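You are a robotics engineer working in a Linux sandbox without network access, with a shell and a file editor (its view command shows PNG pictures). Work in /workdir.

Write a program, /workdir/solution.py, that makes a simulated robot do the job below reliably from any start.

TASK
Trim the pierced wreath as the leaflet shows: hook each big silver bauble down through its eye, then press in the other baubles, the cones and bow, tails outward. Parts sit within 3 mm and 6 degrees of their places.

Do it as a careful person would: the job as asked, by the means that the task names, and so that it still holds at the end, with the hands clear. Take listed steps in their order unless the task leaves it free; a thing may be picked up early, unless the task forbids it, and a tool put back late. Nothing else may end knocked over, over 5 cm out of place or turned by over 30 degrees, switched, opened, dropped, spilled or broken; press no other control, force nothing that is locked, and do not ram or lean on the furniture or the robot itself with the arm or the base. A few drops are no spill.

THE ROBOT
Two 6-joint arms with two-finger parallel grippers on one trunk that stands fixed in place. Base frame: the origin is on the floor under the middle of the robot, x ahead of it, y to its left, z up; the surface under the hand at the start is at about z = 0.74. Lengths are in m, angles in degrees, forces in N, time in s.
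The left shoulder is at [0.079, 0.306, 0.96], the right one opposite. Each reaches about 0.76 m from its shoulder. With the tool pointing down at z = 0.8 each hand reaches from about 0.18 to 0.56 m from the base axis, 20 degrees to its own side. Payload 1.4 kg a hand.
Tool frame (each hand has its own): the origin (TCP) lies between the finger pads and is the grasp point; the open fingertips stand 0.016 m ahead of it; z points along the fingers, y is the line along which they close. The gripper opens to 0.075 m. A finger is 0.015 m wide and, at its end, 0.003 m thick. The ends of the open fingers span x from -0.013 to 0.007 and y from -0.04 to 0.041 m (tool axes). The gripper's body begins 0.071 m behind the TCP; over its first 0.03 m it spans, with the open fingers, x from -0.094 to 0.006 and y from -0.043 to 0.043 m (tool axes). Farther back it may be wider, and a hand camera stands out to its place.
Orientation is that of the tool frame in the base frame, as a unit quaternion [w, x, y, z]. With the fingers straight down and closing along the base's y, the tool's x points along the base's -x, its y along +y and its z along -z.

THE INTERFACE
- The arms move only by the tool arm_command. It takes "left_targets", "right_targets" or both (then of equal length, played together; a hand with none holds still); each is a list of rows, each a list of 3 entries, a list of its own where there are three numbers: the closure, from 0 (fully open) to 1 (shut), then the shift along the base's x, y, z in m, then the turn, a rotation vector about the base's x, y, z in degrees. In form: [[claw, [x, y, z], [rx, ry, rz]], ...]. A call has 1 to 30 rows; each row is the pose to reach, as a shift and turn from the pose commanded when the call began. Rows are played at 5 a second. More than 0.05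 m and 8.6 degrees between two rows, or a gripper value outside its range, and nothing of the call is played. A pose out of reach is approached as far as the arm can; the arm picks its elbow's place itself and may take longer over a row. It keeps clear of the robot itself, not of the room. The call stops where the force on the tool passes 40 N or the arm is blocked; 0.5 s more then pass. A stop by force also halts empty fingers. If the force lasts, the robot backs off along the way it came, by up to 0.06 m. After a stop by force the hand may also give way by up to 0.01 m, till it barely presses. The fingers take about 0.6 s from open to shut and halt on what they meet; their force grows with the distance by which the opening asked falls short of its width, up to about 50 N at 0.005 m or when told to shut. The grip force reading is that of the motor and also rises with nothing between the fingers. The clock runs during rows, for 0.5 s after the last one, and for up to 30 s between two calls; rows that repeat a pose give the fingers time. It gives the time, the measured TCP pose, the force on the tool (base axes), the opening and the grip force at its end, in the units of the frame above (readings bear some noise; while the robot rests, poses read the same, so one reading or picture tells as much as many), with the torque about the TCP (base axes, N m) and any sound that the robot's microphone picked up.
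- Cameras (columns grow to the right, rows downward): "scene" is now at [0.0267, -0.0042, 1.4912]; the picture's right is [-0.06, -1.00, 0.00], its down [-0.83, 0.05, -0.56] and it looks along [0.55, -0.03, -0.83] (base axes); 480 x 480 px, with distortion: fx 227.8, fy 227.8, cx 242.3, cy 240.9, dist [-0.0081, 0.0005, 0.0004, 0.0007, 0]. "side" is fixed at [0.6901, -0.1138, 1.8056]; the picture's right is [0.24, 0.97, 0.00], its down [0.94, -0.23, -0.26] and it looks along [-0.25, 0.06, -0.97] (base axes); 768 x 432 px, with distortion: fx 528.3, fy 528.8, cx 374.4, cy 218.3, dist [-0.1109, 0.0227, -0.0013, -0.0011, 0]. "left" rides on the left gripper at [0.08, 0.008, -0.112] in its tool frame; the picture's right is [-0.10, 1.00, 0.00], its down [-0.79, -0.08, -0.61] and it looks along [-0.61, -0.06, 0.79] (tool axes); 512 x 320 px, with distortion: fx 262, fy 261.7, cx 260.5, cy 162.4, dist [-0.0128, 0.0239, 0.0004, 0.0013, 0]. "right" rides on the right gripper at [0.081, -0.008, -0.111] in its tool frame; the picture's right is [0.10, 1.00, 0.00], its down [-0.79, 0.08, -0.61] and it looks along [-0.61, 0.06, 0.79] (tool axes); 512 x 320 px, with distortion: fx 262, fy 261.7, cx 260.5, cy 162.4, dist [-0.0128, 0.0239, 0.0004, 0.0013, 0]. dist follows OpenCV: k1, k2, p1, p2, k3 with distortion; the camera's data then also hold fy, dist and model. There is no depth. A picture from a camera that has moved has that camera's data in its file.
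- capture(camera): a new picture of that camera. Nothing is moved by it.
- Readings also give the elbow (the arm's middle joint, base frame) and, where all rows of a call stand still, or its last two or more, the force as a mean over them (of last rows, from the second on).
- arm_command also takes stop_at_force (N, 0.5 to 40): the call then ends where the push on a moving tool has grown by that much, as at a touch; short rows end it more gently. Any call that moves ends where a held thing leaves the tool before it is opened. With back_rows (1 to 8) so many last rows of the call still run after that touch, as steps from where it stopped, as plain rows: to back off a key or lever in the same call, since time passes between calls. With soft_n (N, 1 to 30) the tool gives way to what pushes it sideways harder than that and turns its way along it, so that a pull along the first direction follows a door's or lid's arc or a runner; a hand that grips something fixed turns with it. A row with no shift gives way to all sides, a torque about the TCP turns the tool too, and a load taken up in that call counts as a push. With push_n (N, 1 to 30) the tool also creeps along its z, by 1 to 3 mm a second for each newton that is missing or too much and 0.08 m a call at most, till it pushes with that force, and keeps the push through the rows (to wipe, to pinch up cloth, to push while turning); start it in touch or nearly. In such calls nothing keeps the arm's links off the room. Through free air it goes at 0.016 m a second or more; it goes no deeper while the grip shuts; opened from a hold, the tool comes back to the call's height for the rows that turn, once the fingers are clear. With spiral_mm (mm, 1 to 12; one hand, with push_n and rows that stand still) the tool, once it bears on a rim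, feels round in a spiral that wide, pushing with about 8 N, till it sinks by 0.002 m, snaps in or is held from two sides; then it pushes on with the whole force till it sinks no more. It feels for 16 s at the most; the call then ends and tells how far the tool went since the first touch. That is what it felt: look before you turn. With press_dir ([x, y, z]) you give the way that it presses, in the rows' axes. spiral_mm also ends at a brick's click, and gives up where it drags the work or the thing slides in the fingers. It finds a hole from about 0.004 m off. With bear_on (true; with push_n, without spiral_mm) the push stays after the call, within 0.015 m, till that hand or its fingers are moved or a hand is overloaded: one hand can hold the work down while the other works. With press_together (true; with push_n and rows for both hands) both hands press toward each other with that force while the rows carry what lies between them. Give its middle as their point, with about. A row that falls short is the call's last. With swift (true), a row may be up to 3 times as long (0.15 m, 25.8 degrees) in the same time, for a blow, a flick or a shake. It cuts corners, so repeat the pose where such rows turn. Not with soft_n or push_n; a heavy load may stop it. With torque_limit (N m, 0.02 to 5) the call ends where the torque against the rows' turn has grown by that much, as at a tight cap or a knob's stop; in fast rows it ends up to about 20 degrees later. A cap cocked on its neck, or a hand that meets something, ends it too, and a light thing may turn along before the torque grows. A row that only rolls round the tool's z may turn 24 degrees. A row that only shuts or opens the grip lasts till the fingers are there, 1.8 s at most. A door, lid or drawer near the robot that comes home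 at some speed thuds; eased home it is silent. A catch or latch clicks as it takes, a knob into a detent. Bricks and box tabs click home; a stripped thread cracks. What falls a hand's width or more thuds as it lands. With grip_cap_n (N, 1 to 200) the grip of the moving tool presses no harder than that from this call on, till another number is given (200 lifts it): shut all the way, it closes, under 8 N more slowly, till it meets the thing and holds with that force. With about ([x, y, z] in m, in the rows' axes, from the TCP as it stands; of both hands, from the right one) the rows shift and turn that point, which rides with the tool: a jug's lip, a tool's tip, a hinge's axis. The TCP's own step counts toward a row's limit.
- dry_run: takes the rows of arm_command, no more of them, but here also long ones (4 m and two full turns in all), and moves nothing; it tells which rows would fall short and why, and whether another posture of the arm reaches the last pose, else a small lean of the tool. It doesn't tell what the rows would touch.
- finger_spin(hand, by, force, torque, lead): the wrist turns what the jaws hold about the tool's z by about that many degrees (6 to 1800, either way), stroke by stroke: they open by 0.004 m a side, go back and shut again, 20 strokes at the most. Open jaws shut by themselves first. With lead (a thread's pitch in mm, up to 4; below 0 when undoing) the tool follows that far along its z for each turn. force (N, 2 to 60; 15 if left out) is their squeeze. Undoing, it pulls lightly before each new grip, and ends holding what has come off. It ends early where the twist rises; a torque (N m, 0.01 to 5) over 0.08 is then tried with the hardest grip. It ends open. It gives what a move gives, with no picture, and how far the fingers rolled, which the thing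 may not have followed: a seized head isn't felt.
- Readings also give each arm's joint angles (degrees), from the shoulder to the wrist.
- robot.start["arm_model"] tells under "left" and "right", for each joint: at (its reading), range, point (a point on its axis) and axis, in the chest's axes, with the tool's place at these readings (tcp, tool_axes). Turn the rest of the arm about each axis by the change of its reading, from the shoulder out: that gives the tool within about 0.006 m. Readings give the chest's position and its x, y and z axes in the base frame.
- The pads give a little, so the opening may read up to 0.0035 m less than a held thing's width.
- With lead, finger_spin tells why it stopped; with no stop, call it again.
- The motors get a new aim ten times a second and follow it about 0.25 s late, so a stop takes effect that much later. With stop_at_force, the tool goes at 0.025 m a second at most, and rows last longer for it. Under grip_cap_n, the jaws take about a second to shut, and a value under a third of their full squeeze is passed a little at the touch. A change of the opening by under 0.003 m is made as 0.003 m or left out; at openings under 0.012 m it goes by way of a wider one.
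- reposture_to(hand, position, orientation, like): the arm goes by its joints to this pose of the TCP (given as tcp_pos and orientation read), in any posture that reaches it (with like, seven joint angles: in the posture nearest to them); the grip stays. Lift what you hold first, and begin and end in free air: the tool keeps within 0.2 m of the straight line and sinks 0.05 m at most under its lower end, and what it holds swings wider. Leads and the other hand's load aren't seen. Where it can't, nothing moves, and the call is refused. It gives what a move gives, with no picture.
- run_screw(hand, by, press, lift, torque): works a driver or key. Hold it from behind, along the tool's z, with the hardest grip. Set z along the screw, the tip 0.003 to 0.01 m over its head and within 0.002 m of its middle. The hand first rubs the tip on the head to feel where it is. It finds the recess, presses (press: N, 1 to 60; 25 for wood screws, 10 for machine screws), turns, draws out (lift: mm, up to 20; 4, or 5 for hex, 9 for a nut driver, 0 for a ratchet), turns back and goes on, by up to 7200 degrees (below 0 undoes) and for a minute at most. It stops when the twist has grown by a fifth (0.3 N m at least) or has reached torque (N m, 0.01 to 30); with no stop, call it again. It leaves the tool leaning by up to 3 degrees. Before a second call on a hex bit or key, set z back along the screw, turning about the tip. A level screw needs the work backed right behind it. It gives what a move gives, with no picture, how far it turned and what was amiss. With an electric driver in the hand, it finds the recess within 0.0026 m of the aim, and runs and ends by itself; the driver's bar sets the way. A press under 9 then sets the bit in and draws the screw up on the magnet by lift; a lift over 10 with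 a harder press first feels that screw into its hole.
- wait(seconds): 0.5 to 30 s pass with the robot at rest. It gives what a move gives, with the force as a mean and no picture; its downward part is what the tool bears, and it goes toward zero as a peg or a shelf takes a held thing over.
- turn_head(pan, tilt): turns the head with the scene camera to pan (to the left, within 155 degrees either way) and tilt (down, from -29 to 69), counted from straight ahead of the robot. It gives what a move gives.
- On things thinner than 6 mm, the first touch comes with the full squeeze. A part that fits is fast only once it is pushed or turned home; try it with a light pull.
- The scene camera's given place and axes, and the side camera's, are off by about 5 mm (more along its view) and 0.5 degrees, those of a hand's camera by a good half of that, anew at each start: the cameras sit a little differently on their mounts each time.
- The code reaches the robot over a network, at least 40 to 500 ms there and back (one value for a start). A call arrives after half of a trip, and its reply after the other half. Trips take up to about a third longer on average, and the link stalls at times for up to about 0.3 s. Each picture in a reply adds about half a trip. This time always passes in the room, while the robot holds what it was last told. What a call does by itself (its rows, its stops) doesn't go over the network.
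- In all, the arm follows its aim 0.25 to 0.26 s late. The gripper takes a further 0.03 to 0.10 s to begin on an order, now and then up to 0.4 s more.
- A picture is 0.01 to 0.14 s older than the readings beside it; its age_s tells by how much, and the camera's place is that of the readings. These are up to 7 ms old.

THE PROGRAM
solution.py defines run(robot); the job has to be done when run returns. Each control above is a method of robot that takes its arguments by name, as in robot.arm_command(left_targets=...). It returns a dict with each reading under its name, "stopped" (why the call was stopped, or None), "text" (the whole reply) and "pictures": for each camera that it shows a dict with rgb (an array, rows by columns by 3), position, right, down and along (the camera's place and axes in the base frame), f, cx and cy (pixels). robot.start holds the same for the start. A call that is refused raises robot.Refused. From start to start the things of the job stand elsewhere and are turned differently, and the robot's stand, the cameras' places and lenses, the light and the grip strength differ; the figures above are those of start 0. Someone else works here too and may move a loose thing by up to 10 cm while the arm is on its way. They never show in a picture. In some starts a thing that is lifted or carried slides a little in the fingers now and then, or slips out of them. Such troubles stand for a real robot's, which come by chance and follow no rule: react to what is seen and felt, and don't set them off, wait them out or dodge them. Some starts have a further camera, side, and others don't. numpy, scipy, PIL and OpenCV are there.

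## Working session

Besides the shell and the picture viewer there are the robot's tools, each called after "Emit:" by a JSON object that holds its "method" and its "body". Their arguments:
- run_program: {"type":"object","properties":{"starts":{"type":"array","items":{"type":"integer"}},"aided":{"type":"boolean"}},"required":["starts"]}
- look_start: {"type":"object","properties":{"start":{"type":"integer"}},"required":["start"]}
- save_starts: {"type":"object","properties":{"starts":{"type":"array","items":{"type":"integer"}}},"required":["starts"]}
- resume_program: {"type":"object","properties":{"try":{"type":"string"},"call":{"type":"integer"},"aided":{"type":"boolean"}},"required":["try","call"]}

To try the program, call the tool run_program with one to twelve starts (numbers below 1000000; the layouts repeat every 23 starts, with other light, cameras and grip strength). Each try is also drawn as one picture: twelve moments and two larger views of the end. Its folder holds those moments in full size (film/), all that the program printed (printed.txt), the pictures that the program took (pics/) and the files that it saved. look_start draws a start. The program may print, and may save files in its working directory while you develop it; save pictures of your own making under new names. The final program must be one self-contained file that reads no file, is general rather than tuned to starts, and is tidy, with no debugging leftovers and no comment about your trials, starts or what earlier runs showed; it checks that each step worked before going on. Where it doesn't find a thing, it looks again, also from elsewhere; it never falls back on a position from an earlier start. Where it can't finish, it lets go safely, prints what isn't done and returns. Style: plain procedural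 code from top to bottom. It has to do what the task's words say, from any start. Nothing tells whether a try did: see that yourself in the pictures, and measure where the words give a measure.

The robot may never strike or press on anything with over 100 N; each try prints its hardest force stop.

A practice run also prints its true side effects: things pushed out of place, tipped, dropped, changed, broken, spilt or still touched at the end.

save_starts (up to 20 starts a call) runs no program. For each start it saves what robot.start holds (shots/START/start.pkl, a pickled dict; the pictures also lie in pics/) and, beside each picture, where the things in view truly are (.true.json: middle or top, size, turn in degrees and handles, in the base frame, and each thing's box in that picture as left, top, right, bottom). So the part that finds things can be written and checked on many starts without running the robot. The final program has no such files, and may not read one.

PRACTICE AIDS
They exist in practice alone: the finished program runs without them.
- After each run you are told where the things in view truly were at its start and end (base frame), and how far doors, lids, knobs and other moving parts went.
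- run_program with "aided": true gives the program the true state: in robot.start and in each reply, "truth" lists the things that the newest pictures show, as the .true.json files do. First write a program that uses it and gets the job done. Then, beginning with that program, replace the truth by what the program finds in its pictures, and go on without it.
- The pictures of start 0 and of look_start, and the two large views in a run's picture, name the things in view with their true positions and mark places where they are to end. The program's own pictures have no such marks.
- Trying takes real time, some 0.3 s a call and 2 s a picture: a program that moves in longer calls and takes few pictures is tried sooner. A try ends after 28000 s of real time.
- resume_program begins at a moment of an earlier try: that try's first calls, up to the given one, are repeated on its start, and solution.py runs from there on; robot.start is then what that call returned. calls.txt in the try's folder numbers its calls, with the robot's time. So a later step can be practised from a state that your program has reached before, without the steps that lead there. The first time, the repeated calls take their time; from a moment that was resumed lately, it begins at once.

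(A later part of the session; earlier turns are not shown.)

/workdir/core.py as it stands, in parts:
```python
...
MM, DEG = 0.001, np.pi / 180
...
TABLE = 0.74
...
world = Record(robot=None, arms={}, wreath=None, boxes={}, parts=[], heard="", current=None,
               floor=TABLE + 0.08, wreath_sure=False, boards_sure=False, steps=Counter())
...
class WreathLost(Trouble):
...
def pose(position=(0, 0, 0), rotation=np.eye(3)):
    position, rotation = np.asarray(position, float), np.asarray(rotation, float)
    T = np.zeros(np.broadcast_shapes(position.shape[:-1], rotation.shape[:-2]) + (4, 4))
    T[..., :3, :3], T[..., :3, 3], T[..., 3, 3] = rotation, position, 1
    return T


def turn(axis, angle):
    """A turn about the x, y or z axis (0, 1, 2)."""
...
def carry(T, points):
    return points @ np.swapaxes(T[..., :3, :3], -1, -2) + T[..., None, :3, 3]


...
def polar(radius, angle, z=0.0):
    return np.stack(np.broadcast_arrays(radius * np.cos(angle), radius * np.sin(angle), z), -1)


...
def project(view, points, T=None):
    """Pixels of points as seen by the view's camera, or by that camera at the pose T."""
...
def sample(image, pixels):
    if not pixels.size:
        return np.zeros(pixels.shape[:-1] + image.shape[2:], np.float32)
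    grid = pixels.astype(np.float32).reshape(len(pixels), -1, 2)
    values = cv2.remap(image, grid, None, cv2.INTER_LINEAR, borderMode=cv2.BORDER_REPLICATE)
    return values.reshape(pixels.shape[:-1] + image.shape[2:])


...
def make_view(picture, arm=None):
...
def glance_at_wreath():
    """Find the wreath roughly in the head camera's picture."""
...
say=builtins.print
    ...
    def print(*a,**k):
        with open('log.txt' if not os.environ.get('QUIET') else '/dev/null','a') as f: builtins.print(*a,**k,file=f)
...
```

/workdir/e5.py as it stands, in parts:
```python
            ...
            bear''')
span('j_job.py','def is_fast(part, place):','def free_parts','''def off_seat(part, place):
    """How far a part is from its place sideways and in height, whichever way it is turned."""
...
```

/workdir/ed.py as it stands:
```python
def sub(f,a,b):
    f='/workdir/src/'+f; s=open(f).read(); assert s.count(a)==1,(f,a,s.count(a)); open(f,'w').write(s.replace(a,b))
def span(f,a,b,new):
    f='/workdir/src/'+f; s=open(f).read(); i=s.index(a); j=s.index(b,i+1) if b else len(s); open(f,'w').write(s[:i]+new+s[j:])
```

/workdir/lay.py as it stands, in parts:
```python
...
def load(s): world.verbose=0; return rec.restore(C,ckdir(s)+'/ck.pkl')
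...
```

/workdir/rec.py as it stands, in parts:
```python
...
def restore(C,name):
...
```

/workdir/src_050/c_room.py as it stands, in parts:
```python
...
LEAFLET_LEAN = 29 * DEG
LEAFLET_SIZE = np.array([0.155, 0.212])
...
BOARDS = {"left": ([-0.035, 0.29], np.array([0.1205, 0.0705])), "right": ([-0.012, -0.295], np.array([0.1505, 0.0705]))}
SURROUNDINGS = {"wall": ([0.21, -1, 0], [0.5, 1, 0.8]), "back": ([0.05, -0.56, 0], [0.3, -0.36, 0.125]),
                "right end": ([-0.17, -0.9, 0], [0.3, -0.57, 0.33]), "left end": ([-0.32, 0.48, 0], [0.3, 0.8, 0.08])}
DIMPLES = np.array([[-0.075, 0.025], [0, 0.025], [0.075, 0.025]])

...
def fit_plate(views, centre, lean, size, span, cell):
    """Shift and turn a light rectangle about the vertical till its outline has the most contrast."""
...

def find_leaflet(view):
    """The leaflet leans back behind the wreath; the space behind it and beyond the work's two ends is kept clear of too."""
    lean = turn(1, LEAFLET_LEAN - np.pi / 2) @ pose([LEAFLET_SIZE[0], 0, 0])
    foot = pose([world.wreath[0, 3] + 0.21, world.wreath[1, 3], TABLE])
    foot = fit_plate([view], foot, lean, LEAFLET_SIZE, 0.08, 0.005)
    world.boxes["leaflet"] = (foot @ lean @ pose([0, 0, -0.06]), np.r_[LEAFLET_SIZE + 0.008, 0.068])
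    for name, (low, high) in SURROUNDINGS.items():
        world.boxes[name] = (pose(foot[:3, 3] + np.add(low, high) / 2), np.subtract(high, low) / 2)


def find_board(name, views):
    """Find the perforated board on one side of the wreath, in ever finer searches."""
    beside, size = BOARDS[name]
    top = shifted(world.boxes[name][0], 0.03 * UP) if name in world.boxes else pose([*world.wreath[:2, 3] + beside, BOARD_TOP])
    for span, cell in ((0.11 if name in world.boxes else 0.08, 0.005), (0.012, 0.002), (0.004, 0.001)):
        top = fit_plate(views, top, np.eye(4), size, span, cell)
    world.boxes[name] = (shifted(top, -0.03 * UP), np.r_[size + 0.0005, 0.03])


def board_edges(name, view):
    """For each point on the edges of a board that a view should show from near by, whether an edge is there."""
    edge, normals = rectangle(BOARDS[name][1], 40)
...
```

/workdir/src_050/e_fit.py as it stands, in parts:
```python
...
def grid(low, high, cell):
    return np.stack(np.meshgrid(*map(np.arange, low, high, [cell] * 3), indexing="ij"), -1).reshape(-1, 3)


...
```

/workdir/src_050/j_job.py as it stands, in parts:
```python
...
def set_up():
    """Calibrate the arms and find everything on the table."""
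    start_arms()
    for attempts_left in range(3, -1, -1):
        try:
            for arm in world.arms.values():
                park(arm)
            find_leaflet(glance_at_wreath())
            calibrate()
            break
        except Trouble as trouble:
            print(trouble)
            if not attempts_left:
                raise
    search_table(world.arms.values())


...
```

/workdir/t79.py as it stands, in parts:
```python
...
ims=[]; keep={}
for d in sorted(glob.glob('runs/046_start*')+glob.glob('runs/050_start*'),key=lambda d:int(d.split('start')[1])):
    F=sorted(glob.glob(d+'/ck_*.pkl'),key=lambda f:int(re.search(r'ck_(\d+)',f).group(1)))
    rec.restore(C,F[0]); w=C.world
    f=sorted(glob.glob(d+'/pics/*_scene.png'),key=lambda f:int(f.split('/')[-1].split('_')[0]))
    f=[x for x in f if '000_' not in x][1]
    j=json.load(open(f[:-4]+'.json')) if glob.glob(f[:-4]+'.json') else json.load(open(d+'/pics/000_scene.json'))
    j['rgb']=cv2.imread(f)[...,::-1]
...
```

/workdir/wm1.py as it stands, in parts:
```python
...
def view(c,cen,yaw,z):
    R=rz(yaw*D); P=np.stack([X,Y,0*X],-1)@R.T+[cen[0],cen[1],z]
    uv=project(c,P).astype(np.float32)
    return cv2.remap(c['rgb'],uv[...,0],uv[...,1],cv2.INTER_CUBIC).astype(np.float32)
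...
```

View /workdir/v/a.png

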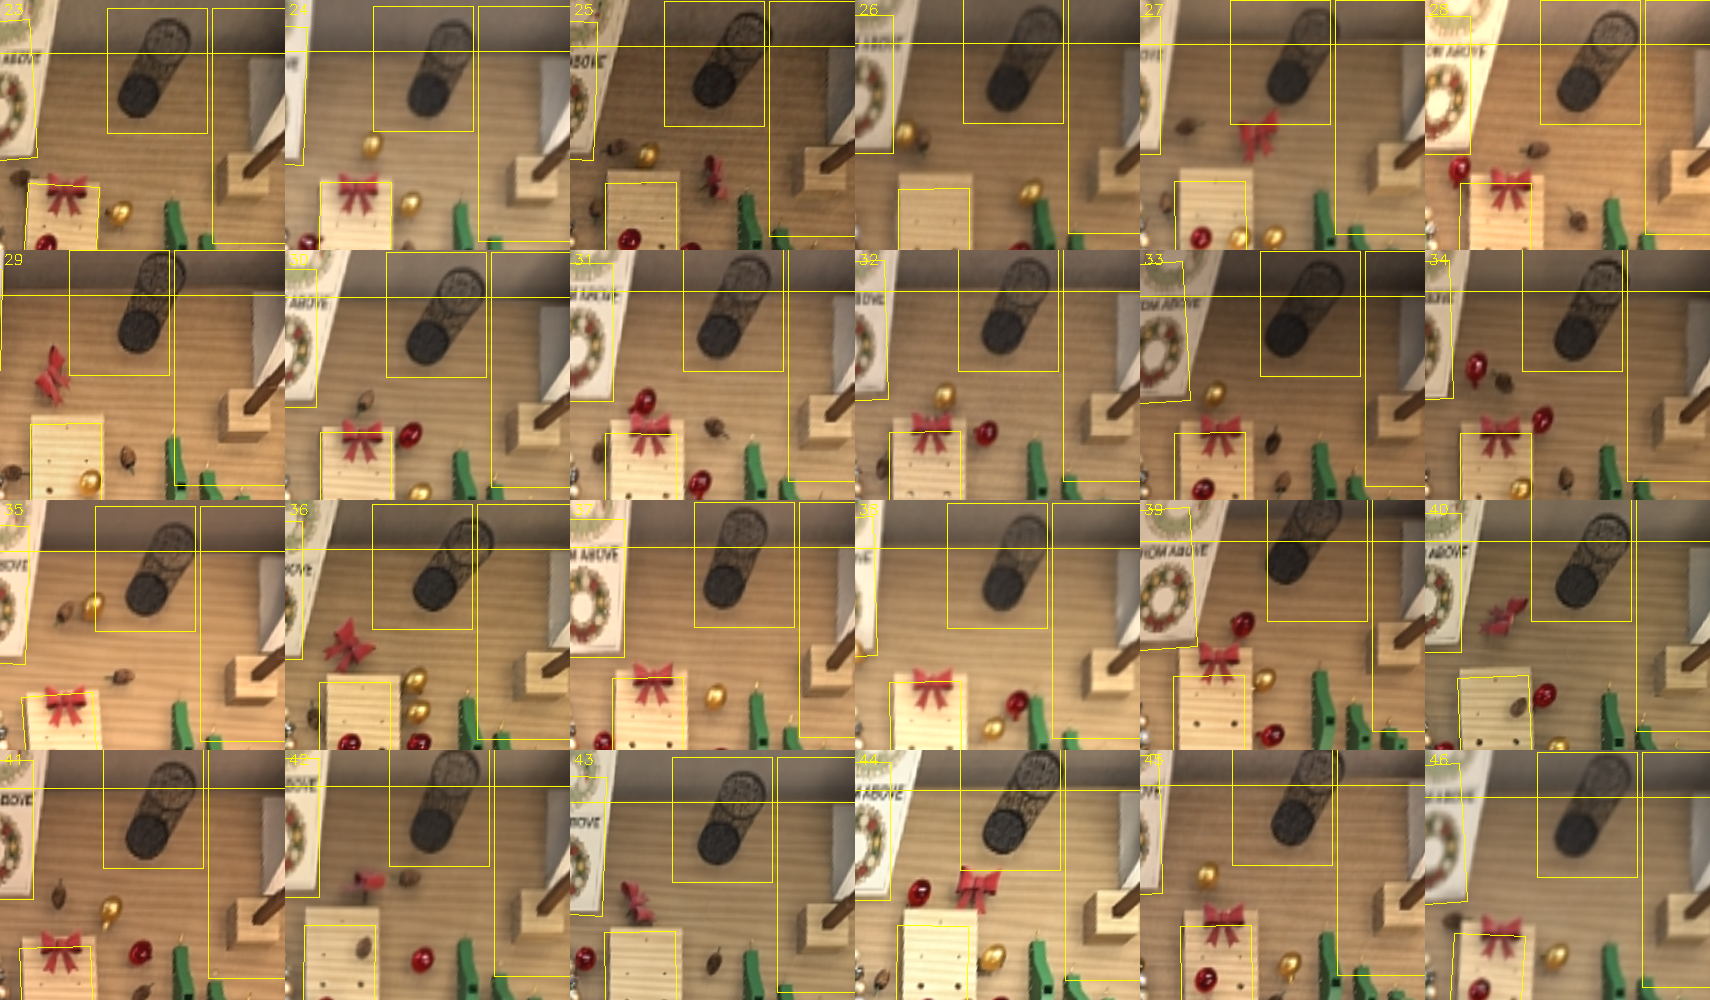

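```bash
cd /workdir && cat > e9.py <<'EOF'
from ed import *
# F: cup
span('c_room.py','SURROUNDINGS = {','DIMPLES =','''CUP_BESIDE = np.array([0.32, -0.445])
SURROUNDINGS = {"cup": ([-0.05, -0.05, 0], [0.05, 0.05, 0.125]), "wall": ([0.09, -0.6, 0], [0.4, 1.4, 0.8]),
                "right end": ([-0.29, -0.5, 0], [0.2, -0.145, 0.33]), "left end": ([-0.44, 0.925, 0], [0.2, 1.25, 0.08])}
''')
span('c_room.py','def find_leaflet','def find_board','''def find_leaflet(view):
    """The leaflet leans back behind the wreath."""
    lean = turn(1, LEAFLET_LEAN - np.pi / 2) @ pose([LEAFLET_SIZE[0], 0, 0])
    foot = pose([world.wreath[0, 3] + 0.21, world.wreath[1, 3], TABLE])
    foot = fit_plate([view], foot, lean, LEAFLET_SIZE, 0.08, 0.005)
    world.boxes["leaflet"] = (foot @ lean @ pose([0, 0, -0.06]), np.r_[LEAFLET_SIZE + 0.008, 0.068])


def find_surroundings(view):
    """Find the pen cup by its dark foot. The wall behind it and the things at the table's two ends are kept clear of too."""
    spots = grid([-0.08, -0.08, 0], [0.08, 0.08, MM], 0.004) + [*world.wreath[:2, 3] + CUP_BESIDE, TABLE]
    light, around = np.log(view.rgb.sum(-1)), np.linspace(20, 240, 23) * DEG
    inside, outside = (sample(light, project(view, spots[:, None] + polar(radius, around))) for radius in (0.033, 0.046))
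    contrast = np.minimum(outside - inside, 0.6).mean(1)
    print("  cup", spots[contrast.argmax()] - world.wreath[:3, 3], contrast.max())  #D
    foot, doubt = (spots[contrast.argmax()], 0) if contrast.max() > 0.2 else (spots.mean(0), 0.03)
    for name, (low, high) in SURROUNDINGS.items():
        world.boxes[name] = (pose(foot + np.add(low, high) / 2), np.subtract(high, low) / 2 + [doubt, doubt, 0])


''')
sub('j_job.py','''            find_leaflet(glance_at_wreath())
''','''            find_leaflet(overview := glance_at_wreath())
            find_surroundings(overview)
''')
EOF
python3 e9.py && python3 build.py && sed -n '/^def grid/,/^def spring/p' src/e_fit.py && cat > t81.py <<'EOF'
import sys,glob,re,json,numpy as np
import core as C, rec
from core import *
C.print=lambda *a: say(*a)
np.set_printoptions(precision=3,suppress=True)
ims=[]; keep={}
for d in sorted(glob.glob('runs/046_start*')+glob.glob('runs/050_start*'),key=lambda d:int(d.split('start')[1])):
    F=sorted(glob.glob(d+'/ck_*.pkl'),key=lambda f:int(re.search(r'ck_(\d+)',f).group(1)))
    rec.restore(C,F[0]); w=C.world; w.boxes.pop('back',0)
    f=sorted(glob.glob(d+'/pics/*_scene.png'),key=lambda f:int(f.split('/')[-1].split('_')[0]))
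    f=[x for x in f if '000_' not in x][0]
    j=json.load(open(f[:-4]+'.json')) if glob.glob(f[:-4]+'.json') else json.load(open(d+'/pics/000_scene.json'))
    j['rgb']=cv2.imread(f)[...,::-1]
    v=make_view(j); find_surroundings(v)
    o=w.wreath[:3,3]; X,Y=np.meshgrid(np.arange(.5,-.1,-.003),np.arange(.7,-.75,-.003),indexing='ij')
    P=np.dstack([X+o[0],Y+o[1],0*X+TABLE]); im=np.clip(sample(v.rgb,project(v,P)),0,255).astype(np.uint8)[...,::-1].copy()
    px=lambda p:(int((.7-p[1]+o[1])/.003),int((.5-p[0]+o[0])/.003))
    for n,(T,h) in w.boxes.items():
        c=carry(T,np.array(list(itertools.product((-1,1),repeat=3)))*h); cv2.polylines(im,[cv2.convexHull(np.array([px(p) for p in c]))],True,(0,255,255),1)
    cv2.putText(im,d.split('start')[1],(3,14),0,.5,(0,255,255),1); ims.append(im)
cv2.imwrite('v/a.png',np.vstack([np.hstack(ims[i:i+4]) for i in range(0,24,4)]))
EOF
python3 t81.py
```

```text
def grid(low, high, cell):
    return np.stack(np.meshgrid(*map(np.arange, low, high, [cell] * 3), indexing="ij"), -1).reshape(-1, 3)


def spring(shift, angle):
  cup [ 0.308 -0.421 -0.029] 0.59399855
  cup [ 0.308 -0.433 -0.029] 0.5800984
  cup [ 0.328 -0.433 -0.029] 0.5982404
  cup [ 0.32  -0.449 -0.029] 0.58485115
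  cup [ 0.332 -0.441 -0.029] 0.57723856
  cup [ 0.32  -0.453 -0.029] 0.5943109
  cup [ 0.336 -0.421 -0.029] 0.579594
  cup [ 0.312 -0.429 -0.029] 0.60000014
  cup [ 0.328 -0.441 -0.029] 0.59401983
  cup [ 0.336 -0.441 -0.029] 0.5793474
  cup [ 0.324 -0.433 -0.029] 0.59143585
  cup [ 0.324 -0.445 -0.029] 0.591398
  cup [ 0.312 -0.437 -0.029] 0.5988931
  cup [ 0.32  -0.441 -0.029] 0.5978069
  cup [ 0.328 -0.453 -0.029] 0.5886063
  cup [ 0.32  -0.441 -0.029] 0.57781863
  cup [ 0.376 -0.437 -0.029] 0.60000014
  cup [ 0.324 -0.445 -0.029] 0.5967604
  cup [ 0.324 -0.437 -0.029] 0.57812995
  cup [ 0.336 -0.437 -0.029] 0.56955045
  cup [ 0.312 -0.441 -0.029] 0.5848561
  cup [ 0.336 -0.441 -0.029] 0.60000014
  cup [ 0.352 -0.449 -0.029] 0.57906806
  cup [ 0.328 -0.445 -0.029] 0.59123784
```

View /workdir/v/a.png

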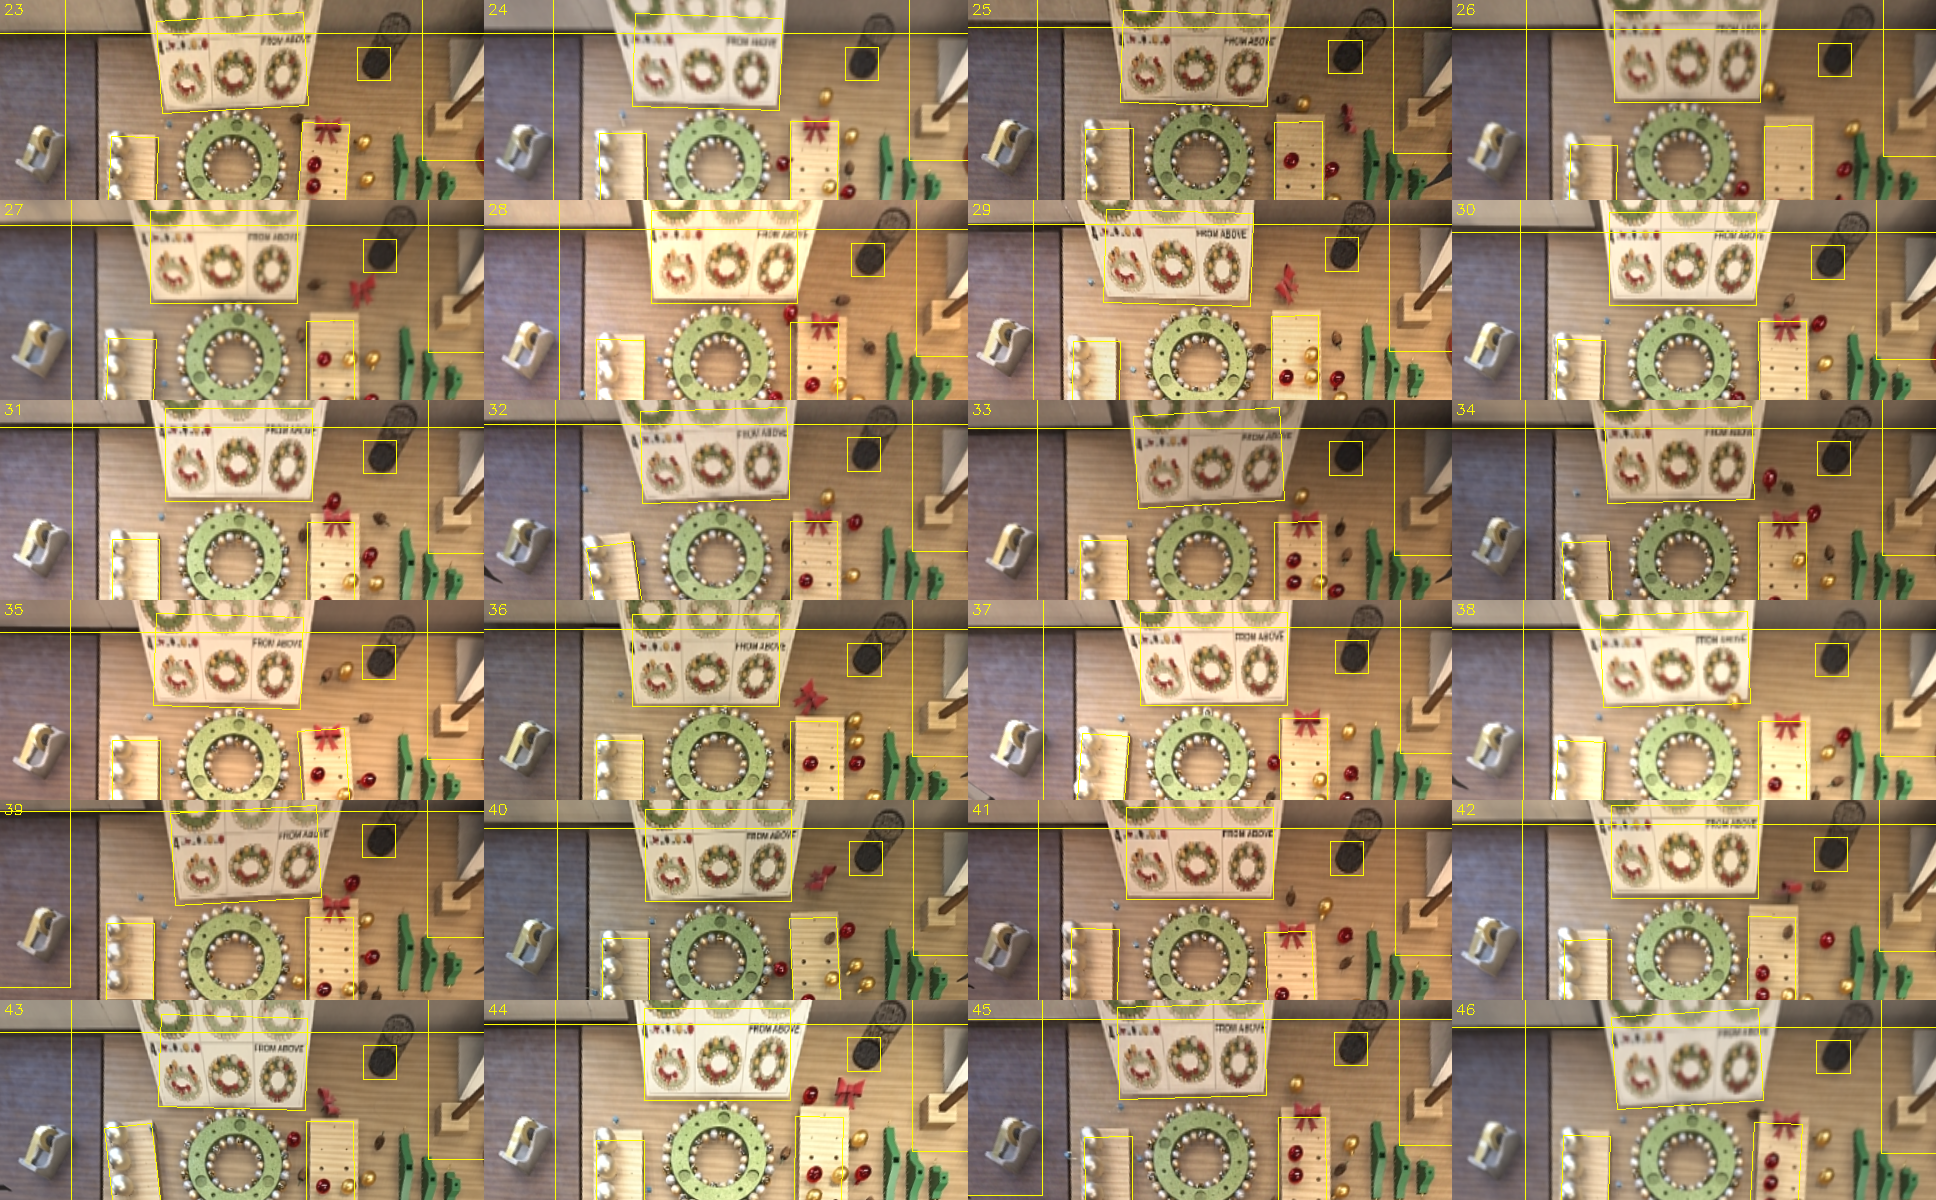

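```bash
cd /workdir && python3 - <<'EOF'
import cv2,glob
import numpy as np
a=cv2.imread('start0/pics/000_side.png'); f=sorted(glob.glob('runs/050_start37/pics/*_scene.png'))
b=cv2.imread(f[1]); b=cv2.resize(b[120:400,200:480],(560,560),interpolation=cv2.INTER_CUBIC)
o=np.zeros((560,768+560,3),np.uint8); o[:432,:768]=a; o[:,768:]=b; cv2.imwrite('v/a.png',o)
EOF
```

```text
(no output)
```

View /workdir/v/a.png

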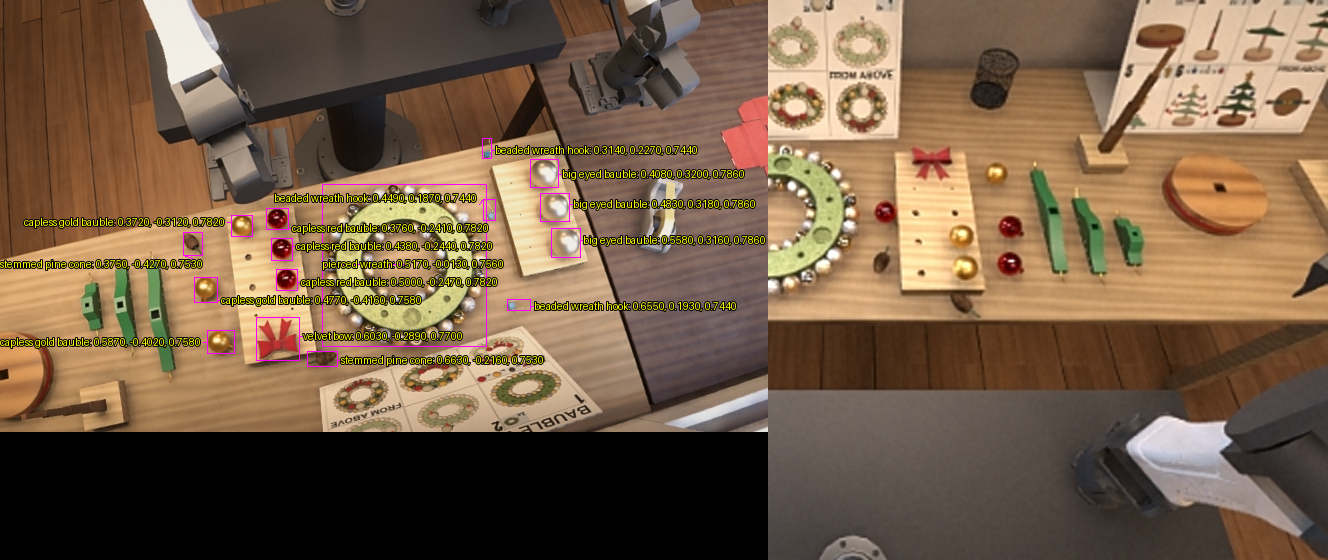

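```bash
cd /workdir && cat t18.py t42.py t76.py; sed -n '/^def greenness/,/^def ball_rims/p' src/b_wreath.py; grep -n "DIMPLE" src/*.py
```

```text
from dv import *
rec.restore(C,f'runs/016_start10/ck.pkl')
O=pickle.load(open('v/layouts2.pkl','rb'))
def layout(s,upto):
    L,world.wreath,world.boxes,E=O[s]; world.floor=TABLE; [setattr(world.arms[n],"errors",e) for n,e in E.items()]; world.parts=[new_part(*x) for x in L]
    for place,(kind,ang) in enumerate(PLACES[:upto]):
        p=[p for p in world.parts if p.kind==kind and p.place is None][0]; p.place=place; p.pose=goals(place)[0]
if __name__=='__main__':
  for s in (10,0,3):
    layout(s,3); p=[p for p in world.parts if p.kind=='hook'][0]
    R=stations(p); G,W=sample_grips(p.shape); G=G[W>.015]; W=W[W>.015]
    ang=np.arctan2(-G[:,2,2],np.abs(G[:,1,2]))/DEG   # tilt toward the legs when lying
    cam=np.sign(-G[:,2,0]*0+G[:,2,0])  # camera on the bead's side
    for name,sel in (('up',R[:,2,2]>.9),('lying table',(R[:,2,2]<.1)&(R[:,2,3]<.76)),('lying board',(R[:,2,2]<.1)&(R[:,2,3]>.76))):
        Q=R[sel][:120]
        for arm in world.arms.values():
            r,g=np.indices((len(Q),len(G))).reshape(2,-1); T=Q[r]@G[g]; ok=(T[:,2,2]<-.3)&np.isfinite(strain(joints_for(arm,T))); r,g=r[ok],g[ok]
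            c=crowding(arm,p,Q[r],G[g],W[g],np.full(len(g),PLAY)); f=np.isfinite(c)
            for sg in (1,-1):
                m=cam[g]==sg
                print(s,name,len(Q),arm.name,sg,'reach',np.histogram(ang[g][m],np.arange(20,75,5))[0],'free',np.histogram(ang[g][m&f],np.arange(20,75,5))[0])
from t18 import *
import resource,io
def short(s): return s
for s in map(int,sys.argv[1].split(',')):
    layout(s,0)
    for a in world.arms.values(): a.q=a.park
    for place in range(15):
        kind=PLACES[place][0]; g=goals(place)[0]
        P=[p for p in world.parts if p.kind==kind and p.place is None]
        if not P: continue
        p=min(P,key=lambda p:norm(p.pose[:3,3]-g[:3,3]))
        if kind in sys.argv[2]:
            for k in range(7):
                L=[]; C.print=lambda *a:L.append(' '.join(map(str,a))); t=time.time(); leg=find_way(p,goals(place)); x=''
                if leg and leg.taker:
                    p.holder,p.in_hand=leg.arm,inverse(leg.squared)
                    try: q=plan_meeting(p,leg.taker)
                    except Trouble as e: x='NO MEETING'
                    p.holder=None
                import re
                T=re.sub(r"edges \d+ legs|plan cost|[' ]|np.float64",'',L[-1]); cost=float(L[-1].split()[2]) if leg else 99
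                if cost>float(sys.argv[3]) or x or len(L)>1: say(s,place,kind,np.round(p.pose[:2,3],2),T,x,'2nd'*(leg is not None and len(L)>1),'%.0fs'%(time.time()-t))
                if leg: break
                S=plan_stroke(p)
                if S: p.pose=shifted(p.pose,S.shift); say('   ',L[-1])
                else: say(s,place,'NO STROKE')
        p.place=place; p.pose=g
from t18 import *
np.set_printoptions(precision=1,suppress=True,linewidth=220)
for s in range(23):
    row=''
    for place in (3,4,5):
        layout(s,place); p=[p for p in world.parts if p.kind=='hook' and p.place is None][0]
        rest=seat('hook',PLACES[place][1],126*DEG)
        for lo,hi in ((-1,2),(2,5)):
            G,W,_=pinches(at(3000,[lo,0,1],(0,0),[hi,0,1]),0.0079,(1.5,4))
            hand=placed(G,hand_spheres(W)); ok=(distance_to_spheres(hand[...,:3].reshape(-1,3),p.shape.spheres).reshape(len(G),-1)-hand[...,3]).min(1)>-1.5*MM
            G,W=G[ok],W[ok]
            a,r,g,c=reachable(p,rest[None],G)
            for i,arm in enumerate(world.arms.values()):
                o=a==i
                if o.any():
                    k=c[o]+crowding(arm,p,rest[None][0*g[o]],G[g[o]],W[g[o]],np.full(o.sum(),RELEASE)); b=k.argmin()
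                    row+=' %s%4.1f/%2.0f'%(arm.name[0],k[b],np.degrees(np.arccos(-(rest@G[g[o][b]])[2,2]))) if np.isfinite(k[b]) else ' %s  xx   '%arm.name[0]
                else: row+=' %s  --   '%arm.name[0]
            row+=' ;'
        row+=' |'
    say('%2d'%s,np.round(world.wreath[:2,3]*100),'%4.0f'%(heading(world.wreath[:3,0])/DEG),row)
def greenness(rgb):
    return np.log(rgb) @ np.array([-0.75, 1, -0.25], np.float32)


def ball_rims(eye, centres, radius):
src/c_room.py:12:DIMPLES = np.array([[-0.075, 0.025], [0, 0.025], [0.075, 0.025]])
src/e_fit.py:6:DIMPLE_HEIGHT = 0.7905
src/e_fit.py:249:                             for z in (TABLE + shape.radius, DIMPLE_HEIGHT)])
src/h_plan.py:111:        hollow = norm(local[:, None] - DIMPLES).min(1) - BORES["silver"] if name == "left" else 1
```

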